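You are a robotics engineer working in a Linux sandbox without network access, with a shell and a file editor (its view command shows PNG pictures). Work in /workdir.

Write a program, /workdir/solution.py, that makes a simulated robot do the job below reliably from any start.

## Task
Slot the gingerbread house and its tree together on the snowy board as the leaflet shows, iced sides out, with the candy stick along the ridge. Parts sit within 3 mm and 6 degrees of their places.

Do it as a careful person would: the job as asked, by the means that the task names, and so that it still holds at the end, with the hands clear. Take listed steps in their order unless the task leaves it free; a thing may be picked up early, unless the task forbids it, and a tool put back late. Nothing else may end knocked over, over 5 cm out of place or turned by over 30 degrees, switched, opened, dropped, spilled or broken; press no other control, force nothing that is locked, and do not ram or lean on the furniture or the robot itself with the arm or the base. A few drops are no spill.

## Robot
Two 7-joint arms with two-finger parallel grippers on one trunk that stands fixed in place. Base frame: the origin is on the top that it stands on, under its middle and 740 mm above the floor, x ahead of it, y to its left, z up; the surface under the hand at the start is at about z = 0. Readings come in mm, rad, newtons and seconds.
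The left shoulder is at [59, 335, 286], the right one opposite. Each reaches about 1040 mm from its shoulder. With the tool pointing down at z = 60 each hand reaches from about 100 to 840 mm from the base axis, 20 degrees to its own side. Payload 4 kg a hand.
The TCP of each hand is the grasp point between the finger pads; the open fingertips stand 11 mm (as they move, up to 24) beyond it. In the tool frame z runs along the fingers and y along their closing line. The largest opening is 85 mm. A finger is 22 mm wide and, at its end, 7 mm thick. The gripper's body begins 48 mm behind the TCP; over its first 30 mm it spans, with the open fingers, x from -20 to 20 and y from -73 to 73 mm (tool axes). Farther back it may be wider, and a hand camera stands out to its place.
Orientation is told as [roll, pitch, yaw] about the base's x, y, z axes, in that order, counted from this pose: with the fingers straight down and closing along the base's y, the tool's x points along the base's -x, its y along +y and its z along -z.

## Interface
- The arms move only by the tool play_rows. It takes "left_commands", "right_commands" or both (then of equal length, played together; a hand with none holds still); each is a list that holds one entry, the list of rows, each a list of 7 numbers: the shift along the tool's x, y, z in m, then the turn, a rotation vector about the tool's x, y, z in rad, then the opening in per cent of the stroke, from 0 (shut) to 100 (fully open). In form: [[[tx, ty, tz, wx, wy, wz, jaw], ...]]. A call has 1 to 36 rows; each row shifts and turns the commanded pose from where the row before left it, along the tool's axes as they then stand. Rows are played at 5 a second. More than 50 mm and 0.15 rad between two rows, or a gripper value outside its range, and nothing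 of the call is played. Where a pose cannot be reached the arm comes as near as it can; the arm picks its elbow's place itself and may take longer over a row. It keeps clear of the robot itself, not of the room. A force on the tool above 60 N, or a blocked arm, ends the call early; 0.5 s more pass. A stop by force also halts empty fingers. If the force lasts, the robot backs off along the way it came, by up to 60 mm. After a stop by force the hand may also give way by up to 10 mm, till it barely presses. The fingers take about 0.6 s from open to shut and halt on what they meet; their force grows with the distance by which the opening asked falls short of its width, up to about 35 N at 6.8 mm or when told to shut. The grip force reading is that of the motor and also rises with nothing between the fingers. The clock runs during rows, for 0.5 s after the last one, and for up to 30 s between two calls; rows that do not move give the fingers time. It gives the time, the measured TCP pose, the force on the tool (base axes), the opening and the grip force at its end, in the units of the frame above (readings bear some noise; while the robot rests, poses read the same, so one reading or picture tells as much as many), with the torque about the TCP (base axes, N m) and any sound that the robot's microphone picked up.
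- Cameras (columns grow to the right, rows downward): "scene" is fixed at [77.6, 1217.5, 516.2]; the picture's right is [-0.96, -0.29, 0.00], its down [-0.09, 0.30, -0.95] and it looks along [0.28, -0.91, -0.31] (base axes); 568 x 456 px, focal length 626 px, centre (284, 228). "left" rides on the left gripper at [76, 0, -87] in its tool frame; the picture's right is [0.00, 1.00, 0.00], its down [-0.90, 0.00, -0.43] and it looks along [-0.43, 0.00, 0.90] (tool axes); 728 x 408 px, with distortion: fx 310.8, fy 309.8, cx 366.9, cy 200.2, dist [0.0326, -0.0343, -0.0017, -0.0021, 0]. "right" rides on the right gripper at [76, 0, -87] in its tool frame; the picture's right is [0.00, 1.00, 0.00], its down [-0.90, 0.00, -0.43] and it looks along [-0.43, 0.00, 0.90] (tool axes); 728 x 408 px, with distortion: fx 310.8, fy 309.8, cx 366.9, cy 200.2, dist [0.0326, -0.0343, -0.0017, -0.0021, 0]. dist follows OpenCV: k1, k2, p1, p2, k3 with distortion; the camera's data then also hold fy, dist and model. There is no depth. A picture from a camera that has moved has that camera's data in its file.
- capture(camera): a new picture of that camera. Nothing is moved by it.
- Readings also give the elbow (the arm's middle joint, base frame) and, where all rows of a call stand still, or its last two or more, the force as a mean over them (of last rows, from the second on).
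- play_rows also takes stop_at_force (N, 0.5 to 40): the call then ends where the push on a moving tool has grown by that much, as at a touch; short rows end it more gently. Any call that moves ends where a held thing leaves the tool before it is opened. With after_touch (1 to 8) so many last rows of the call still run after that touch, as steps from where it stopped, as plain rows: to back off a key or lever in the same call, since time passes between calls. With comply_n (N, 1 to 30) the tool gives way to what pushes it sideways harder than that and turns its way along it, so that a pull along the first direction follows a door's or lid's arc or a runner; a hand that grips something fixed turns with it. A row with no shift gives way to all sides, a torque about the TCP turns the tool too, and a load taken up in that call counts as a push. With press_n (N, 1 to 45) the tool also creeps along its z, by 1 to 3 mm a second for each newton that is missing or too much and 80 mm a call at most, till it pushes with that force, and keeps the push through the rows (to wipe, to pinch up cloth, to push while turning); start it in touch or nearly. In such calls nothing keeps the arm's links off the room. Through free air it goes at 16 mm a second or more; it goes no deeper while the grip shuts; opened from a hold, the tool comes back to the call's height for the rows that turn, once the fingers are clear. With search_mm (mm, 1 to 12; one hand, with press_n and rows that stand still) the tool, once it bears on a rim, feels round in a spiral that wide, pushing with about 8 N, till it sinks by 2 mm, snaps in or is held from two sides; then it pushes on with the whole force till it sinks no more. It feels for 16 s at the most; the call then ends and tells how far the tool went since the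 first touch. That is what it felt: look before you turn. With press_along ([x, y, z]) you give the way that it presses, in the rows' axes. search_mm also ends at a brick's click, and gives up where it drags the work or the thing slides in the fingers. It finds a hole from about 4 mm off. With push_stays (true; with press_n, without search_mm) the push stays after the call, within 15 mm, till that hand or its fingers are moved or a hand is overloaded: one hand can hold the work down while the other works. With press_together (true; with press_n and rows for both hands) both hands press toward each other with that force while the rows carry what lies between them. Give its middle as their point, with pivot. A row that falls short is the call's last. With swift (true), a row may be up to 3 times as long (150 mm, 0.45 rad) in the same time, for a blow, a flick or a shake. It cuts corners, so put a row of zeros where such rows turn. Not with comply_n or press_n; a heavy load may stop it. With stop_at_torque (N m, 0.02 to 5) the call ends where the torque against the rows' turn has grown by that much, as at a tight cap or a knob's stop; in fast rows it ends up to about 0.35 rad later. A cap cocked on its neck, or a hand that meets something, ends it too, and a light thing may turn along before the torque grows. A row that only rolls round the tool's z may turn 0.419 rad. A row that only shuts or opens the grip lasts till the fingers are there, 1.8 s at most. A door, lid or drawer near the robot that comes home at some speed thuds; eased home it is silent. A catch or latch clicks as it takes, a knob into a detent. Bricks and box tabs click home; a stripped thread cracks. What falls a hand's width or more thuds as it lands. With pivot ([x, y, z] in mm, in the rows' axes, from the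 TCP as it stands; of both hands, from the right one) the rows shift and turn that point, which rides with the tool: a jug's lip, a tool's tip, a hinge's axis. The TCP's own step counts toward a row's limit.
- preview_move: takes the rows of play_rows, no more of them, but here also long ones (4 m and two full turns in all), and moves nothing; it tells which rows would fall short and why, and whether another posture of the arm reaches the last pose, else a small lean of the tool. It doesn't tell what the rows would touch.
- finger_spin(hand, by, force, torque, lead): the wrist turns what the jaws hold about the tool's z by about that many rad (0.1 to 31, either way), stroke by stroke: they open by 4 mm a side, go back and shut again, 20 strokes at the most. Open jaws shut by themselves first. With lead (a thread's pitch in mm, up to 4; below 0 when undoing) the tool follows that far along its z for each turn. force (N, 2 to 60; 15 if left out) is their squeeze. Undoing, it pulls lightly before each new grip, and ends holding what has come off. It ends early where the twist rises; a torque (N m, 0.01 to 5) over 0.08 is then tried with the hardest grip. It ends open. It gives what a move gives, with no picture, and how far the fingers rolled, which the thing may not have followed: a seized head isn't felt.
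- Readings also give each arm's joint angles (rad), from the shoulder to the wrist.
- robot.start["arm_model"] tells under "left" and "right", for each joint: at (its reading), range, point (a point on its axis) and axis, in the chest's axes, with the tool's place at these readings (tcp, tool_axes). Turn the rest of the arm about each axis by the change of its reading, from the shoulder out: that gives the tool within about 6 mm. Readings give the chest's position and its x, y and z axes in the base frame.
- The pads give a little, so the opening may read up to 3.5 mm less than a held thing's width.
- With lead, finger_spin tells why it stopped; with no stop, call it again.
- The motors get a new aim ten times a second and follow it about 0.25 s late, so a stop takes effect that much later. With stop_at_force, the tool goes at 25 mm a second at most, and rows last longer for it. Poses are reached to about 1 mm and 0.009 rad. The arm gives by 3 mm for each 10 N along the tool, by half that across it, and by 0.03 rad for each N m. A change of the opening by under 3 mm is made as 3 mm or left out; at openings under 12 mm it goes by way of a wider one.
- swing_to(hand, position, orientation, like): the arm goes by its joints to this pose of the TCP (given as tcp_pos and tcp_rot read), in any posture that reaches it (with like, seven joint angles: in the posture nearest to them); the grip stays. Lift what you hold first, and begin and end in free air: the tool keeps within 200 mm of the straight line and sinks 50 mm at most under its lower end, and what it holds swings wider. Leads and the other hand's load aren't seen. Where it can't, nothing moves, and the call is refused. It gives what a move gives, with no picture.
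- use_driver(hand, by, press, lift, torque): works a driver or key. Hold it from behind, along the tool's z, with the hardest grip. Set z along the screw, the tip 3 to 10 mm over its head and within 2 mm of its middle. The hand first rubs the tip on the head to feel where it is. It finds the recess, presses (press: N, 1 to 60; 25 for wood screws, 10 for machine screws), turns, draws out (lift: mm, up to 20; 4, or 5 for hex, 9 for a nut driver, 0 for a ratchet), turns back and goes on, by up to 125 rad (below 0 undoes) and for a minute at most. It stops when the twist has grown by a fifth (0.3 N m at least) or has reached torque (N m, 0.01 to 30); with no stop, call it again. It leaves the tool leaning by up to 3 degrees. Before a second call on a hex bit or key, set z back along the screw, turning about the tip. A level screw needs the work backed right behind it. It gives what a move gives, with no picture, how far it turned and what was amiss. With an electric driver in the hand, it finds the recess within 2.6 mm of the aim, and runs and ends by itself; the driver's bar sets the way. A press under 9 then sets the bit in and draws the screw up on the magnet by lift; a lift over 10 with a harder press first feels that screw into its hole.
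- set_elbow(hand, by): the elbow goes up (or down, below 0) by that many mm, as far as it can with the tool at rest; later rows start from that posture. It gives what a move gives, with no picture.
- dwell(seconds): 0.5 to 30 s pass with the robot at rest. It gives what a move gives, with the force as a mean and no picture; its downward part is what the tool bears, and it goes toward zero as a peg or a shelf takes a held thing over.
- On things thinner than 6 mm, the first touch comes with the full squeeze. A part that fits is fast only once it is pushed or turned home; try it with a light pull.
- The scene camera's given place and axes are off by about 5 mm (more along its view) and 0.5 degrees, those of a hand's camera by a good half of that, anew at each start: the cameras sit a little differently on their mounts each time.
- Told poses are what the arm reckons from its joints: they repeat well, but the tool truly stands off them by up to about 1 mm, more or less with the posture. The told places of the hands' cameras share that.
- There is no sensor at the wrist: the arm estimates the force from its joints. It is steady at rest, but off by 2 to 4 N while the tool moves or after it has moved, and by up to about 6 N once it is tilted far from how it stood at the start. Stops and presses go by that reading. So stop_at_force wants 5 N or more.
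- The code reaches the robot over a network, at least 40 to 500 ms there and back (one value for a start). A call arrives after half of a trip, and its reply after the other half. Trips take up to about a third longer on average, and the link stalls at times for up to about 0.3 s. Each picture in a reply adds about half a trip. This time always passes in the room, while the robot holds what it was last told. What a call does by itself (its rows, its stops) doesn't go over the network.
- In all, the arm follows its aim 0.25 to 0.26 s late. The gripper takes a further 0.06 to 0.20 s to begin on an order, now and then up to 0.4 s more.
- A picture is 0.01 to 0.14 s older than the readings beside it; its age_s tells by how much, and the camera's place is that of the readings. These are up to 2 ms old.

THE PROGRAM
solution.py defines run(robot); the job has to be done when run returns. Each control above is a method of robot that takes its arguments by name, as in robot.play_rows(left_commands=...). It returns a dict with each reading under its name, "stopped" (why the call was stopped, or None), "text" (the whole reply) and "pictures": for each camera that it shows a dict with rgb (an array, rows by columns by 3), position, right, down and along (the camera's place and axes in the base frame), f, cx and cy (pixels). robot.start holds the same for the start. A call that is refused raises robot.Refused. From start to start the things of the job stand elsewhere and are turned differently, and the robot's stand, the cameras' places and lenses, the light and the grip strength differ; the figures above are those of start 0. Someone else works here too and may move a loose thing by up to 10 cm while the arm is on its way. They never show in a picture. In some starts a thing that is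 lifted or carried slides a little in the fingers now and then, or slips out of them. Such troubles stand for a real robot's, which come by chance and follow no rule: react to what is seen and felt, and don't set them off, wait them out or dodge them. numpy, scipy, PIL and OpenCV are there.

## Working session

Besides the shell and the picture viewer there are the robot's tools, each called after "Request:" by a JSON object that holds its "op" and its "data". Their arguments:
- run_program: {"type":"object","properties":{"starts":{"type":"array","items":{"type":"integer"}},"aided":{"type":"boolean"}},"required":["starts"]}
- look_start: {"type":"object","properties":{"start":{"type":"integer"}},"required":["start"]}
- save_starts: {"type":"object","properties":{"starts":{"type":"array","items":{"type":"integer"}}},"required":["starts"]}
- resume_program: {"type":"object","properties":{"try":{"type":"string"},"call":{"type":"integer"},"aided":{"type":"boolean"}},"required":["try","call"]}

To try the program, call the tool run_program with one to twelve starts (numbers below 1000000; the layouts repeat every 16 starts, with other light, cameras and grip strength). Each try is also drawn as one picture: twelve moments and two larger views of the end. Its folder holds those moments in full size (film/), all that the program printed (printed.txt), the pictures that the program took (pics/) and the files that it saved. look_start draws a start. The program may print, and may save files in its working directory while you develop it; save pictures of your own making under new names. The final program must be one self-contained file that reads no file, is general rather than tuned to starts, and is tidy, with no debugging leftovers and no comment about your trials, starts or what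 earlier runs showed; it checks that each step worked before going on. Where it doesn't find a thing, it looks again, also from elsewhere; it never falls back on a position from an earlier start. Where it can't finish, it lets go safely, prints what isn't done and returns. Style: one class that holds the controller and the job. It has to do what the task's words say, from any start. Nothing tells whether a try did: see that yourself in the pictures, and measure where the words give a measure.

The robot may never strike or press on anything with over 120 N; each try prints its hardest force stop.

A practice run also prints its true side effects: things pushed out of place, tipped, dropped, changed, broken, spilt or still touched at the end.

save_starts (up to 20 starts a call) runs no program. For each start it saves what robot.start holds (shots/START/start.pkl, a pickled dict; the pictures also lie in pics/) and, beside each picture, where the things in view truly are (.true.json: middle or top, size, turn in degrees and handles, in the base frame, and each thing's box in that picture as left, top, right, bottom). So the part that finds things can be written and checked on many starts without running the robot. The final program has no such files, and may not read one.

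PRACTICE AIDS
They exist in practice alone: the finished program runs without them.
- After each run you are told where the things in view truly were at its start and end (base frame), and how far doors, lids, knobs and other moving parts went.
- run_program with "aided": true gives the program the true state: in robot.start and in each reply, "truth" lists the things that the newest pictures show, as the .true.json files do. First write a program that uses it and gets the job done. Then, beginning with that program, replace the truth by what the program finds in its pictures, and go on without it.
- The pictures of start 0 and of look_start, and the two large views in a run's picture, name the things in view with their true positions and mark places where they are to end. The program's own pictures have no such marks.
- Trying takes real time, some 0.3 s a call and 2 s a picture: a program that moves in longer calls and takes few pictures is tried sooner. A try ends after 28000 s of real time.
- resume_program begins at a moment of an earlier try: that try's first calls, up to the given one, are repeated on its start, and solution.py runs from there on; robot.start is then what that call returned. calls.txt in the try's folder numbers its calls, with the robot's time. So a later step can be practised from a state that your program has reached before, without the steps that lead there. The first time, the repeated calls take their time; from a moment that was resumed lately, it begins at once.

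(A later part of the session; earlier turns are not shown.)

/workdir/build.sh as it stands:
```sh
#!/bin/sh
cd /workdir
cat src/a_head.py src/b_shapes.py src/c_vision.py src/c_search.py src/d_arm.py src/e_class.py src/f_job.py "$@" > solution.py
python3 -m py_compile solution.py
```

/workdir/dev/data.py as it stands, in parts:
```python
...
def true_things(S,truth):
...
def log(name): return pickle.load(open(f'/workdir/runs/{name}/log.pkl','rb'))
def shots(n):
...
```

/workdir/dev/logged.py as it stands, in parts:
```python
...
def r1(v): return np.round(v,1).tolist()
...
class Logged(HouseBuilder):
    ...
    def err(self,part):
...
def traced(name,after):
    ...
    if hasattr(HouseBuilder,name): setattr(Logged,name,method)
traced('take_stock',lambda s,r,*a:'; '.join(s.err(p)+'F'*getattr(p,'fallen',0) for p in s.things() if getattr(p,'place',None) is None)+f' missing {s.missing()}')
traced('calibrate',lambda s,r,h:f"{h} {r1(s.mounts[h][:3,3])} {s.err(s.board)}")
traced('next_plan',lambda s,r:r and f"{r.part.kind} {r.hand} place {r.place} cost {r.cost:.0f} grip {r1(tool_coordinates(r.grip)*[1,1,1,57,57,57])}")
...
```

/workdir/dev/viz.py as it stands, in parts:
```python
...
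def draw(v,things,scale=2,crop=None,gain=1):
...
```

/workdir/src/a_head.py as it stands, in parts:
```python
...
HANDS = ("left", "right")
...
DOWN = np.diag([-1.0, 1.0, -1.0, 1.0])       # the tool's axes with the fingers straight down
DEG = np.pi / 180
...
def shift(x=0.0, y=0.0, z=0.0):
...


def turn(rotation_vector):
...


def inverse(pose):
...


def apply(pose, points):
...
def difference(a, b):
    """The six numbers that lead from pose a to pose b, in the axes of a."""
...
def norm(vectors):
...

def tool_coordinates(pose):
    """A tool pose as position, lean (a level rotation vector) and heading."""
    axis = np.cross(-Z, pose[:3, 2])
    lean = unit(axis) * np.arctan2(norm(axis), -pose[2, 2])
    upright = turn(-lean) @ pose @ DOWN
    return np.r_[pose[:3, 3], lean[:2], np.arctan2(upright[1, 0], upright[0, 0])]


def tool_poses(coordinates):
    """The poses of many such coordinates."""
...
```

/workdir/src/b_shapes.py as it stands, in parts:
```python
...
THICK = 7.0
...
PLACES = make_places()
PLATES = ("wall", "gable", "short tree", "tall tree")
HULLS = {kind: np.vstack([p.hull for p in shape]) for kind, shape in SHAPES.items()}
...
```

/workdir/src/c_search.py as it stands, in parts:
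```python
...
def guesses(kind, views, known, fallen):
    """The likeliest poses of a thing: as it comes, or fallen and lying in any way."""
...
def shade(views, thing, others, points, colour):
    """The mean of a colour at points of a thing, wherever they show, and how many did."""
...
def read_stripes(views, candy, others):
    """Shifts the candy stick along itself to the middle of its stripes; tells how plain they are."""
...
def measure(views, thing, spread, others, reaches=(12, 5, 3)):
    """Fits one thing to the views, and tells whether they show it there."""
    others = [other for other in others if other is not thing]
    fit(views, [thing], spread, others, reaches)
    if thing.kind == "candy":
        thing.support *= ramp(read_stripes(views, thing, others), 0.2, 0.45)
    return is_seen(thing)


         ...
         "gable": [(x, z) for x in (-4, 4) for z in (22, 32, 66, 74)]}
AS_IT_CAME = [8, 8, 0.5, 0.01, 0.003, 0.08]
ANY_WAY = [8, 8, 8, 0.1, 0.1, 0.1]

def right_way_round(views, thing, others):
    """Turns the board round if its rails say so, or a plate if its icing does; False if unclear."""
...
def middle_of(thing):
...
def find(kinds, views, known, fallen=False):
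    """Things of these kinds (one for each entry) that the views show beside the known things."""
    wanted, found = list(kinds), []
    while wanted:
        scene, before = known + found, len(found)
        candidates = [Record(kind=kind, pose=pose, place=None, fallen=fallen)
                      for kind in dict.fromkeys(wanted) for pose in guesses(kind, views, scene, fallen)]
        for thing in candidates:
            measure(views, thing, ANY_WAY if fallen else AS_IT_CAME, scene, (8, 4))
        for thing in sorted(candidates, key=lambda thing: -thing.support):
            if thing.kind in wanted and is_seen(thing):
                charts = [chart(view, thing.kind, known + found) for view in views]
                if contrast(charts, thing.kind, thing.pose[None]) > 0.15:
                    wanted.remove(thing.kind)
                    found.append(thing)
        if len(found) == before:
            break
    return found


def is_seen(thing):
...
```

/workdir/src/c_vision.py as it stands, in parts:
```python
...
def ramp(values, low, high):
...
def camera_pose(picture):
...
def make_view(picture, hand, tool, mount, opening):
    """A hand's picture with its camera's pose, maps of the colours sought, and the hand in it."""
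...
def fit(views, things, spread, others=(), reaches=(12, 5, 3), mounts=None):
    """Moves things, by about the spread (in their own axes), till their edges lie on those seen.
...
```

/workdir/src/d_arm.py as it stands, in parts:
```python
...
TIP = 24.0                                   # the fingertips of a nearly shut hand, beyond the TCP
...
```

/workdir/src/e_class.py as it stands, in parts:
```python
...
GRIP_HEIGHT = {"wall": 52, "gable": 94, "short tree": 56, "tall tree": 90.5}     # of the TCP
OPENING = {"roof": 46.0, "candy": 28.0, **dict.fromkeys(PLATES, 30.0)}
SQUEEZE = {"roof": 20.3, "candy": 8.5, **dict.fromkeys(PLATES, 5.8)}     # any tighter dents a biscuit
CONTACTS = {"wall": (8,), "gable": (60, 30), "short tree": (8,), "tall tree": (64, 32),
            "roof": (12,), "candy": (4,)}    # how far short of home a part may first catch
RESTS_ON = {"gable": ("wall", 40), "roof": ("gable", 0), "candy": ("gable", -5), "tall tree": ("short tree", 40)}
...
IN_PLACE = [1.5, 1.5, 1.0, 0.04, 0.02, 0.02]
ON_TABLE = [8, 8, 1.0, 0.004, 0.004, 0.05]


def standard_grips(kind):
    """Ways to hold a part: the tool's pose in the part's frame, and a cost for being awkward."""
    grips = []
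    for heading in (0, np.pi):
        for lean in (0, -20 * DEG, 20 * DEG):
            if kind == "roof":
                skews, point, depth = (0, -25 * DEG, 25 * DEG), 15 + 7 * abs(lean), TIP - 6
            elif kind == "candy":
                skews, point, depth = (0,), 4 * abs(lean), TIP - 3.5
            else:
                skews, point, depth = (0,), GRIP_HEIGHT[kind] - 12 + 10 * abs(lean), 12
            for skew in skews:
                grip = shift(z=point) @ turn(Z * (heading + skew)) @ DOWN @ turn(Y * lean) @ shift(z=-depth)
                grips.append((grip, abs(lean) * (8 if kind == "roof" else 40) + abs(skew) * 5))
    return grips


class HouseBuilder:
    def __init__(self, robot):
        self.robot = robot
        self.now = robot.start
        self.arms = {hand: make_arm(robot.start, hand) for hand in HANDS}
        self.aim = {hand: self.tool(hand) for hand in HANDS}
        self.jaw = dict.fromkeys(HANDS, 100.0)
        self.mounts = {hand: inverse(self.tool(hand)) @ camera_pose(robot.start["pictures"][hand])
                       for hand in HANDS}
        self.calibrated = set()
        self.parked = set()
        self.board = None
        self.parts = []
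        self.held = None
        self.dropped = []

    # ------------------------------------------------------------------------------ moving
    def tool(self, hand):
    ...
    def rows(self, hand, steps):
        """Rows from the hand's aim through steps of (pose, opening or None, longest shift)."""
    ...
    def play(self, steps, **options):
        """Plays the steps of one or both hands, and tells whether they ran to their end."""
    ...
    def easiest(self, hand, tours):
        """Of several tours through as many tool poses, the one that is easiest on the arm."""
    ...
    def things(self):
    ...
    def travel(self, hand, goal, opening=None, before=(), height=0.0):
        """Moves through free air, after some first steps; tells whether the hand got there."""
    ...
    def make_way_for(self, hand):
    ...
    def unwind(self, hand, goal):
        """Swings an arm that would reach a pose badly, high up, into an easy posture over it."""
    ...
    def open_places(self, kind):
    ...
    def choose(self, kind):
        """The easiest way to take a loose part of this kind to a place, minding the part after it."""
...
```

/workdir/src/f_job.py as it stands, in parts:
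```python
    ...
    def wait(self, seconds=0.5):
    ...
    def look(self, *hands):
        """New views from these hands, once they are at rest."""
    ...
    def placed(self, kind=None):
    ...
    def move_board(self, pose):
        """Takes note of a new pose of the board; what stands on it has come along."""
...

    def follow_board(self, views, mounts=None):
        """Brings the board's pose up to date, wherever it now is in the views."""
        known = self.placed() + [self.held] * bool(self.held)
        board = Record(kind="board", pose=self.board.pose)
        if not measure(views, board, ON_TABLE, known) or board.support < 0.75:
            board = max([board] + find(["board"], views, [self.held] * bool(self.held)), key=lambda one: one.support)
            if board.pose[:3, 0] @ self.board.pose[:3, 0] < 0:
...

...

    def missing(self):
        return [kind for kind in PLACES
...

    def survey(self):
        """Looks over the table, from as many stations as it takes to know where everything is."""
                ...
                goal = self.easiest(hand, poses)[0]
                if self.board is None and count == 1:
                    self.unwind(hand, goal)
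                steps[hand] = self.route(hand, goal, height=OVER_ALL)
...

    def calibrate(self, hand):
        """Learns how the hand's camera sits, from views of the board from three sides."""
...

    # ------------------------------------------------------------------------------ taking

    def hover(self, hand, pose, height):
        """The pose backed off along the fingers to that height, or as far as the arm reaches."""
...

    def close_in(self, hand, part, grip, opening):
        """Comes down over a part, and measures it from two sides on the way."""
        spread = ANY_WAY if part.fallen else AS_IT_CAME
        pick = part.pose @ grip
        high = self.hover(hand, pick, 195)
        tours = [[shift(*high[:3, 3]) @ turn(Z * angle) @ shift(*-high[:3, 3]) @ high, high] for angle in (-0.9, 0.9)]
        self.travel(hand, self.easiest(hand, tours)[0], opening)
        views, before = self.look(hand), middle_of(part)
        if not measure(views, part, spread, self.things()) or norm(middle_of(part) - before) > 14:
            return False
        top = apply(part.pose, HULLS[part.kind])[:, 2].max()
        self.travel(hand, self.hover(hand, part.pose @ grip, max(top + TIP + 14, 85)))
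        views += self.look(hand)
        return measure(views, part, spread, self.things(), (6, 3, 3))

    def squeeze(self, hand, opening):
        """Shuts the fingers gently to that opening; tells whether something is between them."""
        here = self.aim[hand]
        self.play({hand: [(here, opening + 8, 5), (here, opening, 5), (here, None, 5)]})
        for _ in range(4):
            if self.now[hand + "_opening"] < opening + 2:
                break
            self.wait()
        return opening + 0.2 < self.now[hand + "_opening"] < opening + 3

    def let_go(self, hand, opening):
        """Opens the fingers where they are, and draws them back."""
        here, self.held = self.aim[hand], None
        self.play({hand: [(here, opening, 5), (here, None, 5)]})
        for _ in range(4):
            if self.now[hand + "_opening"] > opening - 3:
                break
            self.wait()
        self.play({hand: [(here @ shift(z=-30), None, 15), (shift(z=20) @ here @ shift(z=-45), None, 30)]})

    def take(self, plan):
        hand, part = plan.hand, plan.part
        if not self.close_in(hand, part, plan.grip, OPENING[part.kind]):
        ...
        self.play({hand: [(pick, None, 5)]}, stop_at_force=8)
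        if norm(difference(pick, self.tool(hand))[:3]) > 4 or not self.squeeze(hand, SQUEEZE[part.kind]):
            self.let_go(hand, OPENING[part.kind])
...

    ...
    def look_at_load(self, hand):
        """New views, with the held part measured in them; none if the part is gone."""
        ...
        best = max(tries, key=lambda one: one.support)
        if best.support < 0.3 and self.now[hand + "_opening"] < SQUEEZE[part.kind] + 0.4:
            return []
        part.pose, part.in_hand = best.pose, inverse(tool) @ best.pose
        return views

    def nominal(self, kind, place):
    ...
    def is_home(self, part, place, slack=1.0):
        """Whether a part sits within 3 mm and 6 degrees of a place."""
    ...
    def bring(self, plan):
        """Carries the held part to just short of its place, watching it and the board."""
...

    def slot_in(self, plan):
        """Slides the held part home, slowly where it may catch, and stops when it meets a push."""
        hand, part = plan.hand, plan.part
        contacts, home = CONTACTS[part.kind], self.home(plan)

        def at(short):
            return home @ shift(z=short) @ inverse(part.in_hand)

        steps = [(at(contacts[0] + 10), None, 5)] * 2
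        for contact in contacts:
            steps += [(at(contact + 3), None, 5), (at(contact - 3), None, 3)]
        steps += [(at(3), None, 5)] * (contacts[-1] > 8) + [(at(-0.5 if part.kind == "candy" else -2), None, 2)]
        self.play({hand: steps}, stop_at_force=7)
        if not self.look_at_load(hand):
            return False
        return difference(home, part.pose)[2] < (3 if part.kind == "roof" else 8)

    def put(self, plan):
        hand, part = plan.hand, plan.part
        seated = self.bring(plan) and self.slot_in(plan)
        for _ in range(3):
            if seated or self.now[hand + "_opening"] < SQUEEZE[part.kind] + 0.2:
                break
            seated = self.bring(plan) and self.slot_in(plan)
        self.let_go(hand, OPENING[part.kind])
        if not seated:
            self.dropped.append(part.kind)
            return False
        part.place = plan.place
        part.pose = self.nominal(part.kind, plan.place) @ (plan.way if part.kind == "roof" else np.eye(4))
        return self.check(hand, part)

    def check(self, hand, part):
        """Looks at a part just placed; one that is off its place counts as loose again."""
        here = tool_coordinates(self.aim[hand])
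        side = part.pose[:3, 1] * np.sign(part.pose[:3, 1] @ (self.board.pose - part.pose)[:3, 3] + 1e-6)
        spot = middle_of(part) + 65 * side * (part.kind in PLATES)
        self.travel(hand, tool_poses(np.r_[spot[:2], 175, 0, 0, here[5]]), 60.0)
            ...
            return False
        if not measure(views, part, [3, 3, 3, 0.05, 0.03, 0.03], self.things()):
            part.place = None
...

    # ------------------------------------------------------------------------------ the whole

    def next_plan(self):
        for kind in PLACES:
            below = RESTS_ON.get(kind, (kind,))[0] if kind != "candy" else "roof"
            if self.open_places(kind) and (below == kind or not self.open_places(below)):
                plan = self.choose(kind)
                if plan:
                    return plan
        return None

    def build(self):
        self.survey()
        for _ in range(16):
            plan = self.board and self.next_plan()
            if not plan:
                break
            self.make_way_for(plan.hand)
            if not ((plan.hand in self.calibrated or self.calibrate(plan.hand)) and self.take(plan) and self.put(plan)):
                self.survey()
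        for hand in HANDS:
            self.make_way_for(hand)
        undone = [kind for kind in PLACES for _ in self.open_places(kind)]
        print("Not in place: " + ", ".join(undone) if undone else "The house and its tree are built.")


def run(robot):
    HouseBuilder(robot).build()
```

```bash
cd /workdir; cp -r src /tmp/src_009; python3 - <<'E'
import re
def sub(path, old, new, count=1):
    s=open(path).read()
    assert old in s, (path, old[:60])
    open(path,'w').write(s.replace(old,new,count))
def cut(path, start, end, new):
    s=open(path).read(); i=s.index(start); j=s.index(end,i)
    open(path,'w').write(s[:i]+new+s[j:])
e='src/e_class.py'; f='src/f_job.py'; c='src/c_search.py'
sub(e,'''SQUEEZE = {"roof": 20.3, "candy": 8.5, **dict.fromkeys(PLATES, 5.8)}     # any tighter dents a biscuit
''','''WIDTH = {"roof": 21.4, "candy": 9.0, **dict.fromkeys(PLATES, THICK)}     # in the fingers
SQUEEZES = [(0.8, 2.0), (0.9, 2.0), (0.95, 1.6), (1.0, 1.2), (1.3, 1.2), (2.0, 1.2)]    # mm, and N that will do
''')
sub(e,'ON_TABLE = [8, 8, 1.0, 0.004, 0.004, 0.05]','NEAR_PLACE = [3, 3, 2, 0.05, 0.03, 0.03]')
cut(e,'def standard_grips','class HouseBuilder','''def standard_grips(kind):
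    """Ways to hold a part: the tool's pose in the part's frame, and a cost for being awkward."""
    grips = []
    for heading in (0, np.pi):
        for lean in (0, -20 * DEG, 20 * DEG):
            if kind == "roof":
                holds = [(skew, 15 + 7 * abs(lean), TIP - 6, abs(skew) * 5) for skew in (0, -25 * DEG, 25 * DEG)]
            elif kind == "candy":
                holds = [(0, 5 * abs(lean), TIP - under, cost) for under, cost in [(5.5, 0), (3, 20), (1, 60)]]
            else:
                holds = [(0, GRIP_HEIGHT[kind] - 12 + 10 * abs(lean), 12, 0)]
            for skew, point, depth, cost in holds:
                grip = shift(z=point) @ turn(Z * (heading + skew)) @ DOWN @ turn(Y * lean) @ shift(z=-depth)
                grips.append((grip, cost + abs(lean) * (8 if kind == "roof" else 40)))
    return grips


''')
sub(e,'        self.dropped = []\n','        self.upset = set()\n        self.failures = dict.fromkeys(PLACES, 0)\n')
sub(c,'''AS_IT_CAME = [8, 8, 0.5, 0.01, 0.003, 0.08]
''','''ON_TABLE = [8, 8, 0.01, 1e-4, 1e-4, 0.05]
AS_IT_CAME = [8, 8, 0.15, 0.01, 0.002, 0.08]
''')
sub(c,'''        candidates = [Record(kind=kind, pose=pose, place=None, fallen=fallen)
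                      for kind in dict.fromkeys(wanted) for pose in guesses(kind, views, scene, fallen)]
        for thing in candidates:
            measure(views, thing, ANY_WAY if fallen else AS_IT_CAME, scene, (8, 4))
''','''        spread = ANY_WAY if fallen else ON_TABLE if wanted == ["board"] else AS_IT_CAME
        candidates = [Record(kind=kind, pose=pose, place=None, spread=spread)
                      for kind in dict.fromkeys(wanted) for pose in guesses(kind, views, scene, fallen)]
        for thing in candidates:
            measure(views, thing, spread, scene, (8, 4))
''')
sub(c,'''        thing.support *= ramp(read_stripes(views, thing, others), 0.2, 0.45)
''','''        thing.support *= ramp(read_stripes(views, thing, others), 0.2, 0.45)
        thing.pose = thing.pose @ turn(X * np.arctan2(-thing.pose[2, 1], thing.pose[2, 2]))
''')
cut(f,'    def follow_board','    def missing','''    def follow_board(self, views, calibrate=False):
        """Brings the board's pose up to date, wherever it now is; if asked, the cameras' mounts too."""
        load = [self.held] * bool(self.held)
        board = Record(kind="board", pose=self.board.pose)
        if not measure(views, board, ON_TABLE, self.placed() + load) or board.support < 0.75:
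            board = max([board] + find(["board"], views, load), key=lambda one: one.support)
            if board.pose[:3, 0] @ self.board.pose[:3, 0] < 0:
                board.pose = board.pose @ turn(Z * np.pi)
        before, mounts = self.board.pose, dict(self.mounts)
        self.move_board(board.pose)
        fit(views, [board], ON_TABLE, self.placed() + load, (10, 5, 3, 3) if calibrate else (5, 3),
            mounts if calibrate else None)
        self.move_board(board.pose if is_seen(board) else before)
        if is_seen(board):
            self.mounts = mounts
        for view in views:
            view.pose = view.tool @ self.mounts[view.hand]
        return is_seen(board)

    def take_stock(self, views, thorough):
        """Checks what is known against the views and seeks the rest; tells whether all is known."""
        if self.board is None:
            for board in find(["board"], views, []):
                if right_way_round(views, board, []):
                    self.board = board
        if self.board is None:
            return False
        self.follow_board(views, calibrate=not self.calibrated)
        for part in list(self.parts):
            probe, others = Record(**vars(part)), [other for other in self.things() if other is not part]
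            if measure(views, probe, part.spread, others):
                part.pose = probe.pose
                if part.place is not None and not self.is_home(part, part.place, slack=2):
                    part.place = None
            elif probe.shown > 60 and (part.place is None or probe.support < 0.3):
                self.forget(part, upset=part.spread is not AS_IT_CAME)
        found = find([kind for kind in self.missing() if kind not in self.upset], views, self.things())
        self.parts += found
        if self.upset or thorough:
            found = found + find(self.missing(), views, self.things(), fallen=True)
            self.parts += [part for part in found if part.spread is ANY_WAY]
        for part in found:
            if not right_way_round(views, part, [other for other in self.things() if other is not part]):
                self.forget(part, upset=False)
        self.upset &= set(self.missing())
        return not self.missing()

    def forget(self, part, upset):
        self.parts = [other for other in self.parts if other is not part]
        if upset:
            self.upset.add(part.kind)

''')
sub(f,'''                if self.board is None and count == 1:
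                    self.unwind(hand, goal)''','''                if count == 1:
                    self.unwind(hand, goal)''')
cut(f,'    def calibrate','    # ------------------------------------------------------------------------------ taking','''    def look_round(self, hand, spot):
        """Views of a spot of the table from three sides."""
        tours = [[tool_poses(np.r_[spot[:2], z, 0, 0, first + sense * k * 80 * DEG])
                  for k, z in enumerate((195, 240, 195))]
                 for first in np.arange(8) * np.pi / 4 for sense in (1, -1)]
        views = []
        for pose in self.easiest(hand, tours):
            self.travel(hand, pose, 85.0)
            views += self.look(hand)
        return views

    def calibrate(self, hand):
        """Learns from the board how the hand's camera sits."""
        if hand not in self.calibrated and self.follow_board(self.look_round(hand, self.board.pose[:, 3]), True):
            self.calibrated.add(hand)
        return hand in self.calibrated

''')
cut(f,'    def close_in','    def let_go','''    def close_in(self, hand, part, grip, opening):
        """Comes down over a part, and measures it from several sides on the way."""
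        high = self.hover(hand, part.pose @ grip, 195)
        sides = [shift(*high[:3, 3]) @ turn(Z * angle) @ shift(*-high[:3, 3]) @ high for angle in (-0.9, 0.9)]
        tours = [[side] for side in sides] if part.spread is AS_IT_CAME else [sides, sides[::-1]]
        views, probe = [], Record(**vars(part))
        others = [other for other in self.things() if other is not part]
        for pose in self.easiest(hand, [tour + [high] for tour in tours])[:-1]:
            self.travel(hand, pose, opening)
            views += self.look(hand)
        if not measure(views, probe, part.spread, others) or norm(middle_of(probe) - middle_of(part)) > 14:
            return False
        part.pose = probe.pose
        top = apply(part.pose, HULLS[part.kind])[:, 2].max()
        self.travel(hand, self.hover(hand, part.pose @ grip, max(top + TIP + 14, 85)))
        last = self.look(hand)
        if not measure(views + last, part, part.spread, others, (6, 3, 3)):
            return False
        probe.pose = part.pose
        fit(last, [probe], [0.01] * 3 + [1e-4] * 3, others, (3,))
        return probe.shown < 30 or probe.support > 0.35

    def squeeze(self, hand, width):
        """Shuts the fingers a little farther each time till they feel a part: a hard grip dents it."""
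        here = self.aim[hand]
        for under, enough in SQUEEZES:
            self.play({hand: [(here, width + 4, 5), (here, width - under, 5), (here, None, 5)]})
            if self.now[hand + "_opening"] > width + 1 or self.now[hand + "_grip_force"] < enough:
                self.wait()
            if self.now[hand + "_grip_force"] >= enough:
                return self.now[hand + "_opening"] < width + 2.5
        return False

    def holds(self, hand):
        return self.now[hand + "_grip_force"] > 0.9

''')
sub(f,'self.squeeze(hand, SQUEEZE[part.kind])','self.squeeze(hand, WIDTH[part.kind])')
sub(f,'''        if best.support < 0.3 and self.now[hand + "_opening"] < SQUEEZE[part.kind] + 0.4:
            return []
        part.pose, part.in_hand = best.pose, inverse(tool) @ best.pose
        return views
''','''        part.support = best.support
        if best.support > 0.3:
            part.in_hand = inverse(tool) @ best.pose
        part.pose = tool @ part.in_hand
        return views if best.support > 0.6 or self.holds(hand) else []
''')
cut(f,'    def slot_in','    def check','''    def slot_in(self, plan):
        """Slides the held part home, slowly where it may catch, and stops when it meets a push."""
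        hand, part = plan.hand, plan.part
        contacts, home, end = CONTACTS[part.kind], self.home(plan), -2.0
        if part.kind == "candy":                 # the fingertips under it would meet the roofs
            end = max(-apply(inverse(part.in_hand), np.array([(-11, 0, TIP), (11, 0, TIP)]))[:, 2].min() - 1, 0)

        def at(short):
            return home @ shift(z=short) @ inverse(part.in_hand)

        steps = [(at(contacts[0] + 10), None, 5)] * 2
        for contact in contacts:
            steps += [(at(contact + 3), None, 5), (at(max(contact - 3, end)), None, 3)]
        steps += [(at(3), None, 5)] * (contacts[-1] > 8) + [(at(end), None, 2)]
        self.play({hand: steps}, stop_at_force=7)
        views = self.look_at_load(hand)
        if not views or not self.follow_board(views):
            return False
        miss = difference(self.home(plan), part.pose)
        return norm(miss[:2]) < 5 and miss[2] < {"roof": 3, "candy": end + 4}.get(part.kind, 7)

    def put(self, plan):
        """Brings the held part to its place and lets it go there; a part that is lost is sought again."""
        hand, part = plan.hand, plan.part
        for _ in range(4):
            if self.bring(plan) and self.slot_in(plan):
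                break
            if not self.holds(hand):
                self.held = None
                self.forget(part, upset=True)
                return False
        self.let_go(hand, OPENING[part.kind])
        part.place, part.spread = plan.place, NEAR_PLACE
        part.pose = self.nominal(part.kind, plan.place) @ (plan.way if part.kind == "roof" else np.eye(4))
        return self.check(hand, part)

''')
cut(f,'        if not measure(views, part, [3, 3, 3','    # ------------------------------------------------------------------------------ the whole','''        if not measure(views, part, part.spread, self.things()):
            self.forget(part, upset=True)
            return False
        if not self.is_home(part, part.place):
            part.place = None
        return part.place is not None

''')
cut(f,'    def next_plan','def run(robot)','''    def next_plan(self):
        for kind in PLACES:
            below = RESTS_ON.get(kind, (kind,))[0] if kind != "candy" else "roof"
            if self.open_places(kind) and (below == kind or not self.open_places(below)) and self.failures[kind] < 3:
                plan = self.choose(kind)
                if plan:
                    return plan
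        return None

    def build(self):
        self.survey()
        while self.board and (plan := self.next_plan()):
            self.make_way_for(plan.hand)
            if not (self.calibrate(plan.hand) and self.take(plan) and self.put(plan)):
                self.failures[plan.part.kind] += 1
                if not self.take_stock(self.look_round(plan.hand, self.aim[plan.hand][:, 3]), thorough=False):
                    self.survey()
        for hand in HANDS:
            self.make_way_for(hand)
        undone = [kind for kind in PLACES for _ in self.open_places(kind)]
        print("Not in place: " + ", ".join(undone) if undone else "The house and its tree are built.")


''')
sub('dev/logged.py',"'F'*getattr(p,'fallen',0)","'F'*(getattr(p,'spread',0) is ANY_WAY)")
sub('dev/logged.py',"traced('calibrate',lambda s,r,h:f\"{h} {r1(s.mounts[h][:3,3])} {s.err(s.board)}\")","traced('calibrate',lambda s,r,h:f\"{h} {r1(s.mounts[h][:3,3])} {s.err(s.board)}\" if sum(' calibrate True '+h in l for l in OUT)==0 else '')")
E
./build.sh dev/logged.py; cat dev/fake.py; cat /tmp/t1.py; nproc
```

```text
# kinematic stand-in for the robot: checks plans offline (truth only)
import sys,pickle,json,numpy as np
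sys.path.insert(0,'/workdir/dev')
from data import *
import os
S=load('a_head','b_shapes','c_vision','c_search','d_arm','e_class',*[f[:-3] for f in sorted(os.listdir('/workdir/src')) if f[0]>'e' and f.endswith('.py')])
class Fake:
    Refused=ValueError
    def __init__(s,n):
        s.start,s.truth=shots(n); s.now=dict(s.start); s.arms={h:S.make_arm(s.start,h) for h in S.HANDS}
        s.q={h:np.array(s.start[h+'_joint angles']) for h in S.HANDS}; s.cmd={h:S.forward(s.arms[h],s.q[h][None])[0][0] for h in S.HANDS}
        s.worst={}; s.tag=''; s.b=None
        t=([t for t in s.truth if 'leaflet' in t['name']]+[dict(centre=[250,-210,0],yaw=136,size=[420,193,265])])[0]; s.leaf=S.shift(*t['centre'][:2])@S.turn(S.Z*t['yaw']*S.DEG); w,d,h=t['size']
        bd=[t for t in s.truth if 'snowy' in t['name']][0]; g=np.sign(S.apply(S.inverse(s.leaf),np.array(bd['centre']))[1])
        o=[(g*d/2,0),(-g*d/2,h),(-g*d/2,0)]; o=o if g>0 else o[::-1]
        s.lshape=[S.prism(o,w,S.turn(S.Z*np.pi/2)@S.UPRIGHT,spacing=200)]
    def low(s,key,v,info=''):
        if v<s.worst.get(key,(1e9,))[0]: s.worst[key]=(round(float(v),2),s.tag,info)
    def rep(s):
        s.now=dict(s.now); s.now['text']=''
        for h in S.HANDS:
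            T=S.forward(s.arms[h],s.q[h][None])[0][0]
            s.now[h+'_tcp_pos']=T[:3,3].round(1).tolist(); s.now[h+'_tcp_rot']=S.Rotation.from_matrix((T@S.DOWN)[:3,:3]).as_euler('xyz').tolist(); s.now[h+'_joint angles']=s.q[h].tolist()
        return s.now
    def play_rows(s,**kw):
        for h in S.HANDS:
            if h+'_commands' in kw:
                rows=kw[h+'_commands'][0]; assert len(rows)<=36
                for r in rows:
                    assert S.norm(np.array(r[:3]))<=0.05 and S.norm(np.array(r[3:6]))<=0.15,r
                    s.cmd[h]=s.cmd[h]@S.offset(np.array(r[:6])*np.repeat([1000,1],3))
                    q,m,p=S.follow(s.arms[h],s.q[h][None],s.cmd[h][None],5); s.q[h]=q[0]
                    mm=np.minimum(q[0]-s.arms[h].limits[:,0],s.arms[h].limits[:,1]-q[0])
                    s.low('joint',mm.min(),f'{h[0]}{mm.argmin()+1}'); s.low('miss',-m[0])
                    B=S.hand_balls(r[6]*.85); c=S.apply(s.cmd[h],B[:,:3]); rad=B[:,3]
                    links=np.array([p[0,3]*(1-k)+p[0,5]*k for k in np.linspace(0,1,6)]); c=np.vstack([c,links]); rad=np.r_[rad,[50]*6]
                    if s.b.held and h==s.b.busy: e=S.apply(s.cmd[h]@s.b.held.in_hand,S.HULLS[s.b.held.kind]); c=np.vstack([c,e]); rad=np.r_[rad,np.zeros(len(e))]
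                    s.low('leaf',(S.distance_to(s.lshape,s.leaf,c)-rad).min())
                s.now[h+'_opening']=rows[-1][6]*.85+.9
        s.now['t']+=len(rows)*.2+.7; return s.rep()
    def swing_to(s,hand,position,orientation,like):
        s.cmd[hand]=S.shift(*position)@S.turn(S.Rotation.from_euler('xyz',orientation).as_rotvec())@S.DOWN
        s.q[hand]=S.follow(s.arms[hand],np.array([like]),s.cmd[hand][None],9)[0][0]; return s.rep()
    def dwell(s,seconds): s.now['t']+=seconds+.2; return s.rep()
def sees(views,thing,*a,**k): thing.support=1; thing.shown=99; return True
S.measure=sees; S.fit=lambda views,things,*a,**k:[sees(0,t) for t in things]
class B(S.HouseBuilder):
    busy=None; plans=None
    def look(s,*hands): s.wait(); s.robot.now['t']+=.3; return [None]
    def follow_board(s,*a): return True
    def take_stock(s,views,thorough):
        if s.board is None:
            T=true_things(S,s.robot.truth)
            for t in T: t.place=None; t.fallen=False
            s.board=[t for t in T if t.kind=='board'][0]; s.parts=[t for t in T if t.kind!='board']
        return len(views)>=s.stations
    def next_plan(s):
        p=super().next_plan()
        if p: s.busy=p.hand; s.plans.append(f"{p.hand[0]}{p.cost:.0f}/{np.degrees(np.hypot(*S.tool_coordinates(p.grip)[3:5])):.0f}"); s.robot.tag=p.part.kind
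        return p
if __name__=='__main__':
    import io,contextlib
    for n in map(int,sys.argv[2:]):
        f=Fake(n); b=f.b=B(f); b.plans=[]; b.stations=int(sys.argv[1]); o=io.StringIO()
        with contextlib.redirect_stdout(o): b.build()
        print(n,'t',round(f.now['t']),f.worst,' '.join(b.plans),o.getvalue().strip()[:60].replace('The house and its tree are built.',''))
import sys; sys.path.insert(0,'/workdir/dev')
from viz import *
for r in sys.argv[1:]:
    L=log(r)[:4]
    st,truth=shots(int(r.split('start')[1]))
    for l in L: truth+=l['truth']
    T=true_things(S,list({(t['name'],tuple(t['centre'])):t for t in truth}.values()))
    mounts={h:NOM.copy() for h in S.HANDS}
    V=[view(l,mounts[l['hand']]) for l in L]
    t0=time.time()
    def err(p): 
        d=[S.difference(t.pose,p.pose) for t in T if t.kind==p.kind]
        return min(d,key=lambda d:S.norm(d[:3])) if d else np.zeros(6)+999
    b=S.find(['board'],V,[]); S.fit(V,b,S.AS_IT_CAME,[],(5,3),mounts=mounts); ok=S.right_way_round(V,b[0],[])
    P=S.find([k for k in S.PLACES for _ in S.PLACES[k]],V,b)
    S.fit(V,b+P,S.AS_IT_CAME,[],(5,3),mounts=mounts)
    print(r,round(time.time()-t0,1),len(P),[(p.kind,S.right_way_round(V,p,[o for o in b+P if o is not p]),round(p.support,2),round(S.norm(err(p)[:3]),1),round(err(p)[5],2)) for p in b+P])
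2
```

```bash
cd /workdir; python3 - <<'E'
s=open('dev/fake.py').read()
s=s.replace("t.place=None; t.fallen=False","t.place=None; t.spread=S.AS_IT_CAME")
s=s.replace("s.now[h+'_opening']=rows[-1][6]*.85+.9","s.now[h+'_opening']=rows[-1][6]*.85+.7; s.now[h+'_grip_force']=3*(rows[-1][6]<26)")
open('dev/fake.py','w').write(s)
E
cat dev/viz.py | head -30; python3 dev/fake.py 4 0 3 5 8 | cut -c1-260
cat > /tmp/t2.py <<'E'
import sys; sys.path.insert(0,'/workdir/dev')
from fake import *
import importlib, time, cv2
from data import load
S=load('a_head','b_shapes','c_vision','c_search','d_arm','e_class','f_job')
for r in sys.argv[1:]:
    L=pickle.load(open(f'/workdir/runs/{r}/log.pkl','rb'))
    n=int(r.split('start')[1]); st,truth=shots(n%16)
    b=S.HouseBuilder(S.Record(start=st))
    def V(ls):
        out=[]
        for l in ls:
            p=dict(l['pic'])
            if p['rgb'].ndim<3: p['rgb']=cv2.imdecode(p['rgb'],1)
            out.append(S.make_view(p,l['hand'],l['tool'],b.mounts[l['hand']],l['opening']))
        return out
    for l in L[:4]: truth+=l['truth']
    T=true_things(S,list({(t['name'],tuple(t['centre'])):t for t in truth}.values()))
    def err(p): 
        d=[S.difference(t.pose,p.pose) for t in T if t.kind==p.kind]
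        return np.round(min(d,key=lambda d:S.norm(d[:3]))[:3],1).tolist() if d else None
    t0=time.time(); ok=b.take_stock(V(L[:4]),False)
    print(r,ok,round(time.time()-t0,1),[(p.kind,round(p.support,2),err(p)) for p in b.things()])
    if L[4]['tag']=='calibrate':
        print(b.follow_board(V(L[4:7]),True),err(b.board),b.mounts[L[4]['hand']][:3,3].round(1))
E
python3 /tmp/t2.py 009_start0 009_start2 009_start8 008_start3 008_start7 006_start1
```

```text
from data import *
S=load('a_head','b_shapes','c_vision','c_search','d_arm')
NOM=S.shift(76.3,0,-86.6); NOM[:3,:3]=np.transpose([[0,1,0],[-np.cos(.4455),0,-np.sin(.4455)],[-np.sin(.4455),0,np.cos(.4455)]])
def view(l,mount=None):
    v=S.make_view(l['pic'],l['hand'],l['tool'],NOM if mount is None else mount,l['opening']); v.rgb=l['pic']['rgb']; return v
def draw(v,things,scale=2,crop=None,gain=1):
    im=cv2.resize(v.rgb,None,fx=scale,fy=scale,interpolation=cv2.INTER_CUBIC)
    im=(255*(im/255.)**(1/gain)).astype(np.uint8)
    for t in things:
        e=S.visible_edges(v,t,[o for o in things if o is not t])
        if not len(e): continue
        p=(S.project(v,S.apply(t.pose,e[:,:3]))[0]+.5)*scale-.5
        for q,k in zip(p,e[:,9]): cv2.circle(im,tuple((q*16).round().astype(int).tolist()),14,{1:(0,255,255),0:(255,255,0),-1:(0,0,255)}[int(k)],-1,cv2.LINE_AA,4)
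    if crop: im=im[crop[1]*scale:crop[3]*scale,crop[0]*scale:crop[2]*scale]
    return im
np.set_printoptions(precision=2,suppress=True,linewidth=170)
def fixlog(name):
    L=log(name)
    for hand in ('left','right'):
        own=[l for l in L if l['hand']==hand]
        if len(own)<8: continue
        A=np.vstack([np.c_[np.eye(3),l['tool'][:3,:3]] for l in own]); b=np.concatenate([np.array(l['pic']['position'])-l['tool'][:3,3] for l in own])
        x=np.linalg.lstsq(A,b,rcond=None)[0]; W=x[:3]
        for l in own: l['pic']['position']=np.array(l['pic']['position'])-W*[1,1,1]
        for l in own: l['tool']=S.camera_pose(l['pic'])@S.inverse(NOM)
    return L
0 t 270 {'joint': (0.09, 'roof', 'r6'), 'miss': (-0.0, 'tall tree', ''), 'leaf': (67.1, 'tall tree', '')} r4/0 r7/0 r4/0 r6/0 r9/20 r19/20 r18/20 r3/0 r5/0 
3 t 267 {'joint': (0.14, '', 'l7'), 'miss': (-0.0, 'tall tree', ''), 'leaf': (61.43, 'wall', '')} l5/0 l6/0 l4/0 l6/0 l7/20 l10/20 l5/0 l3/0 l4/0 
5 t 279 {'joint': (0.2, '', 'l7'), 'miss': (-0.0, 'tall tree', ''), 'leaf': (62.75, 'gable', '')} r4/0 r7/0 r4/0 r8/0 r5/0 r12/20 r19/20 r3/0 r4/0 
8 t 286 {'joint': (0.14, 'roof', 'l4'), 'miss': (-0.0, 'tall tree', ''), 'leaf': (56.04, 'candy', '')} r3/0 r6/0 r4/0 r6/0 r7/20 l21/20 r12/0 r3/0 r4/0 
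009_start0 True 3.0 [('board', np.float64(0.82), [-3.0, -1.0, 0.0]), ('wall', np.float64(0.96), [-0.8, 2.8, 0.1]), ('gable', np.float64(0.88), [-0.5, 1.9, 0.7]), ('roof', np.float64(0.87), [-0.3, 2.4, 0.1]), ('short tree', np.float64(0.85), [-0.9, 3.9, 0.0]), ('roof', np.float64(0.84), [-1.2, 4.3, 0.1]), ('gable', np.float64(0.84), [-1.2, 3.9, 0.5]), ('tall tree', np.float64(0.83), [-0.5, 2.7, 0.0]), ('wall', np.float64(0.75), [-0.6, 3.4, 0.1]), ('candy', np.float64(0.75), [0.3, -2.0, -0.0])]
True [0.6, 0.3, -0.0] [ 75.8   1.4 -86.8]
009_start2 False 0.3 []
009_start8 True 2.8 [('board', np.float64(0.83), [1.1, 0.3, -0.0]), ('wall', np.float64(0.91), [-0.8, 0.7, 0.0]), ('gable', np.float64(0.87), [-0.6, 0.1, 0.5]), ('tall tree', np.float64(0.81), [-1.1, 0.4, -0.0]), ('short tree', np.float64(0.81), [-0.9, 0.4, 0.1]), ('gable', np.float64(0.8), [-0.9, 1.5, 0.6]), ('wall', np.float64(0.79), [-0.9, -0.3, 0.1]), ('roof', np.float64(0.68), [-0.2, 1.3, 0.0]), ('candy', np.float64(0.53), [-0.2, 0.3, -0.0]), ('roof', np.float64(0.51), [1.7, 0.9, -0.0])]
True [-1.3, 0.7, -0.0] [ 76.6  -1.7 -90.3]
008_start3 False 3.9 [('board', np.float64(0.72), [3.5, -0.4, -0.0]), ('gable', np.float64(0.92), [-1.1, -4.8, 0.3]), ('wall', np.float64(0.86), [-1.1, -4.5, 0.0]), ('short tree', np.float64(0.86), [-1.0, -4.9, -0.0]), ('tall tree', np.float64(0.83), [-2.3, -2.3, 0.1]), ('gable', np.float64(0.78), [-2.8, -2.9, 0.6]), ('roof', np.float64(0.71), [0.3, 5.3, -0.1]), ('roof', np.float64(0.64), [-3.4, -0.3, 0.1]), ('wall', np.float64(0.79), [-2.5, -2.8, 0.1])]
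008_start7 True 3.6 [('board', np.float64(0.83), [0.0, 1.1, -0.0]), ('gable', np.float64(0.87), [0.9, 0.5, 0.6]), ('wall', np.float64(0.87), [0.3, 0.2, 0.2]), ('tall tree', np.float64(0.87), [0.9, -0.2, 0.0]), ('short tree', np.float64(0.84), [0.0, 2.0, 0.0]), ('gable', np.float64(0.83), [0.2, 1.6, 0.6]), ('roof', np.float64(0.75), [-0.3, 2.3, 0.0]), ('roof', np.float64(0.68), [0.5, -0.2, 0.1]), ('candy', np.float64(0.61), [-0.9, 0.2, -0.0]), ('wall', np.float64(0.83), [0.2, 1.4, 0.1])]
006_start1 True 2.3 [('board', np.float64(0.77), [3.0, -1.3, -0.0]), ('wall', np.float64(0.84), [-3.1, -3.0, 0.2]), ('wall', np.float64(0.82), [-2.1, -3.0, -0.1]), ('short tree', np.float64(0.8), [-2.6, -2.8, -0.0]), ('gable', np.float64(0.79), [-2.2, -2.8, 0.4]), ('gable', np.float64(0.75), [-3.2, -3.7, 0.7]), ('tall tree', np.float64(0.71), [-3.0, -3.2, 0.0]), ('candy', np.float64(0.58), [1.7, 3.9, -0.0]), ('roof', np.float64(0.56), [-1.9, -2.6, 0.1]), ('roof', np.float64(0.52), [-1.1, -1.5, -0.1])]
```

```bash
cd /workdir; cat > /tmp/ed.py <<'E'
def sub(path, old, new, count=1):
    s=open(path).read()
    assert old in s, (path, old[:60])
    open(path,'w').write(s.replace(old,new,count))
def cut(path, start, end, new):
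    s=open(path).read(); i=s.index(start); j=s.index(end,i)
    open(path,'w').write(s[:i]+new+s[j:])
a='src/a_head.py'; b='src/b_shapes.py'; e='src/e_class.py'; f='src/f_job.py'; c='src/c_search.py'; v='src/c_vision.py'; d='src/d_arm.py'
E
python3 - <<'E'
exec(open('/tmp/ed.py').read())
sub(c,'spread = ANY_WAY if fallen else ON_TABLE if wanted == ["board"] else AS_IT_CAME','spread = ANY_WAY if fallen else NEAR_TABLE if wanted == ["board"] else AS_IT_CAME')
sub(c,'AS_IT_CAME = [','NEAR_TABLE = [8, 8, 3, 0.01, 0.01, 0.08]\nAS_IT_CAME = [')
sub(a,'def tool_coordinates','''def on_table(pose):
    return shift(*pose[:2, 3]) @ turn(Z * np.arctan2(pose[1, 0], pose[0, 0]))


def tool_coordinates''')
sub(f,'''        self.move_board(board.pose)
        fit(views''','''        board.pose = on_table(board.pose)
        self.move_board(board.pose)
        fit(views''')
sub(f,'''                if right_way_round(views, board, []):
''','''                board.pose = on_table(board.pose)
                if right_way_round(views, board, []):
''')
cut(f,'        if hand not in self.calibrated and self.follow_board','        return hand in self.calibrated','''        if hand not in self.calibrated:
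            self.mounts[hand] = self.told_mounts[hand]
            if self.follow_board(self.look_round(hand, self.board.pose[:, 3]), calibrate=True):
                self.calibrated.add(hand)
''')
cut(e,'        self.mounts = {hand','        self.calibrated','''        self.told_mounts = {hand: inverse(self.tool(hand)) @ camera_pose(robot.start["pictures"][hand])
                            for hand in HANDS}
        self.mounts = dict(self.told_mounts)
''')
E
sed -i "s/        print(b.follow_board/        b.mounts=dict(b.told_mounts); print(b.follow_board/; s/\[(p.kind,round(p.support,2),err(p)) for p in b.things()\]/' '.join(f'{p.kind[:2]}:{p.support:.2f}:{S.norm(np.array(err(p))):.0f}' for p in b.things())/" /tmp/t2.py; python3 /tmp/t2.py 009_start0 009_start2 009_start8 008_start3 008_start9 006_start6; ./build.sh dev/logged.py
```

```text
009_start0 True 2.6 bo:0.84:3 wa:0.96:3 ro:0.89:2 ga:0.88:2 sh:0.85:4 ga:0.84:4 ro:0.83:4 ta:0.83:3 ca:0.77:2 wa:0.76:3
True [0.6, 0.3, -0.0] [ 75.9   1.9 -86.8]
009_start2 False 0.4 
009_start8 True 2.7 bo:0.97:1 wa:0.91:1 ga:0.87:1 ta:0.83:1 sh:0.80:1 ga:0.80:2 wa:0.79:1 ro:0.68:1 ca:0.49:1 ro:0.46:5
True [-1.3, 0.8, -0.0] [ 76.6  -1.3 -90.3]
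008_start3 True 3.6 bo:0.78:4 ga:0.92:5 wa:0.87:5 sh:0.86:5 ta:0.84:3 ga:0.78:4 ro:0.70:5 ro:0.61:4 wa:0.79:4 ca:0.48:1
008_start9 True 3.0 bo:0.55:3 wa:0.88:3 ro:0.86:3 ga:0.86:3 ta:0.84:3 sh:0.84:4 ga:0.80:3 ro:0.75:4 ca:0.64:2 wa:0.79:3
006_start6 True 2.8 bo:0.61:5 ga:0.92:4 wa:0.91:5 sh:0.86:4 ga:0.82:4 ta:0.81:5 wa:0.74:4 ro:0.72:2 ca:0.68:6 ro:0.63:7
```

```bash
cd /workdir; cat > /tmp/t3.py <<'E'
exec(open('/tmp/t2.py').read().split('for r in')[0])
r=sys.argv[1]
L=pickle.load(open(f'/workdir/runs/{r}/log.pkl','rb'))
n=int(r.split('start')[1]); st,truth=shots(n%16)
b=S.HouseBuilder(S.Record(start=st))
def V(ls):
    out=[]
    for l in ls:
        p=dict(l['pic'])
        if p['rgb'].ndim<3: p['rgb']=cv2.imdecode(p['rgb'],1)
        out.append(S.make_view(p,l['hand'],l['tool'],b.mounts[l['hand']],l['opening'])); out[-1].rgb=p['rgb']
    return out
E
cat > /tmp/t4.py <<'E'
exec(open('/tmp/t3.py').read())
from viz import draw
v=V(L[:4]); T=[t for t in true_things(S,truth+sum([l['truth'] for l in L[:4]],[])) if t.kind=='board'][0]
for p in S.guesses('board',v,[],False):
    t=S.Record(kind='board',pose=p); S.measure(v,t,S.NEAR_TABLE,[],(8,4)); print(S.difference(T.pose,p).round(1),S.difference(T.pose,t.pose).round(1),t.support,t.shown)
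    for w in v:
        q=S.Record(kind='board',pose=p); S.measure([w],q,S.NEAR_TABLE,[],(8,4)); print('  ',w.hand,q.support,q.shown)
cv2.imwrite('/tmp/v.png',np.vstack([np.hstack([draw(w,[T],1) for w in v[i:i+2]]) for i in (0,2)])[...,::-1])
E
python3 /tmp/t4.py 009_start2; grep -m3 take_stock runs/009_start2/trace.txt | cut -c1-150
```

```text
[ 2.5 -0.1 -0.   0.   0.   3.1] [ 0.3  1.1  1.5 -0.  -0.   3.1] 0.7960591133004926 1015
   left 1.0 212
   right 0.9495285931755515 255
   left 0.9598540145985401 274
   right 1.0 275
8 6.9 take_stock False  missing ['wall', 'wall', 'gable', 'gable', 'roof', 'roof', 'candy', 'short tree', 'tall tree']
12 11.2 take_stock True board s0.98 err[-1.0, -1.8, 0.7] tilt0; short tree s0.88 err[1.1, 1.2, 0.7] tilt0; tall tree s0.85 err[0.3, 2.2, 0.7] tilt0; w
41 57.3 take_stock True board s0.98 err[-0.7, -1.3, 0.9] tilt0; gable s0.86 err[1.2, -1.1, 0.6] tilt0; tall tree s0.84 err[-1.0, 1.8, 0.3] tilt0; shor
```

View /tmp/v.png

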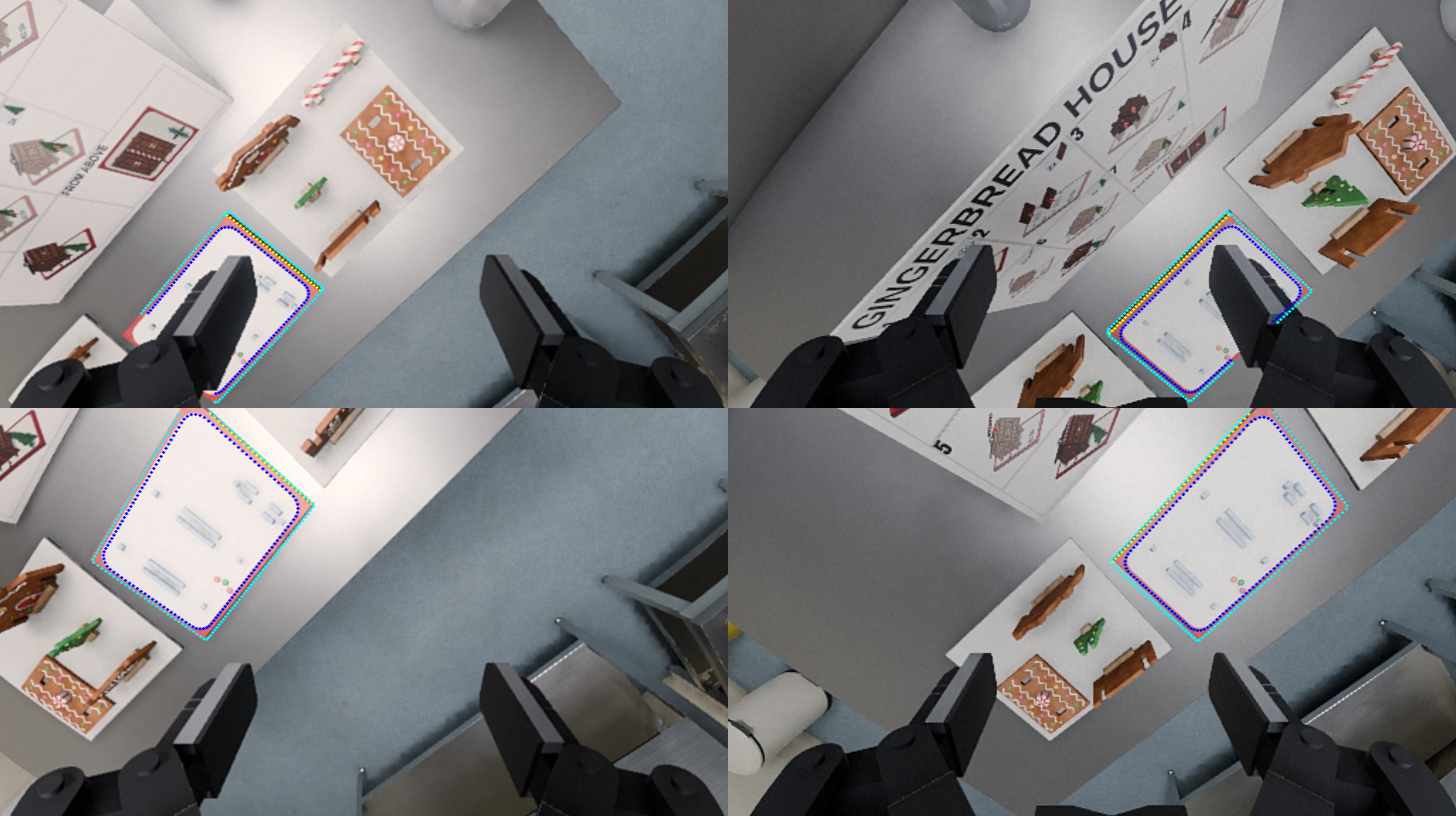

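```bash
cd /workdir; cat > /tmp/t5.py <<'E'
exec(open('/tmp/t2.py').read().split('for r in')[0])
for r in sys.argv[1:]:
    L=pickle.load(open(f'/workdir/runs/{r}/log.pkl','rb'))
    n=int(r.split('start')[1]); st,truth=shots(n%16)
    b=S.HouseBuilder(S.Record(start=st)); v=[]
    for l in L[:4]:
        p=dict(l['pic'])
        if p['rgb'].ndim<3: p['rgb']=cv2.imdecode(p['rgb'],1)
        w=S.make_view(p,l['hand'],l['tool'],b.mounts[l['hand']],l['opening']); v.append(w)
        lg=np.log(cv2.GaussianBlur(p['rgb'].astype(np.float32),(0,0),1.0)+8)
        w.colours['raw']=lg[...,2]-lg[...,0]; w.colours['dark']=-lg[...,0]
    T=[t for t in true_things(S,truth+sum([l['truth'] for l in L[:4]],[])) if t.kind=='board'][0]
    S.measure(v,T,S.NEAR_TABLE,[],(8,4))
    ways=[S.Record(kind='board',pose=T.pose@S.turn(S.Z*a)) for a in (0,np.pi)]
    print(r,[(c,np.round([S.shade(v,w,[],S.RAILS,c)[0] for w in ways],3).tolist()) for c in ('blue','raw','dark')])
E
python3 /tmp/t5.py 009_start0 009_start2 009_start8 008_start3 008_start9 008_start7 006_start6 006_start1 006_start5
```

```text
009_start0 [('blue', [0.34, 0.083]), ('raw', [0.043, -0.027]), ('dark', [-5.358, -5.423])]
009_start2 [('blue', [0.064, 0.041]), ('raw', [0.033, 0.001]), ('dark', [-5.323, -5.315])]
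009_start8 [('blue', [0.251, 0.052]), ('raw', [0.158, 0.094]), ('dark', [-5.196, -5.342])]
008_start3 [('blue', [0.297, 0.106]), ('raw', [0.103, 0.04]), ('dark', [-5.199, -5.222])]
008_start9 [('blue', [0.201, 0.062]), ('raw', [0.057, 0.009]), ('dark', [-5.128, -5.224])]
008_start7 [('blue', [0.199, 0.026]), ('raw', [0.084, 0.027]), ('dark', [-5.366, -5.234])]
006_start6 [('blue', [0.276, 0.068]), ('raw', [0.142, 0.067]), ('dark', [-5.1, -5.231])]
006_start1 [('blue', [0.144, 0.059]), ('raw', [0.095, 0.035]), ('dark', [-5.311, -5.298])]
006_start5 [('blue', [0.1, 0.028]), ('raw', [0.073, 0.045]), ('dark', [-5.165, -5.09])]
```

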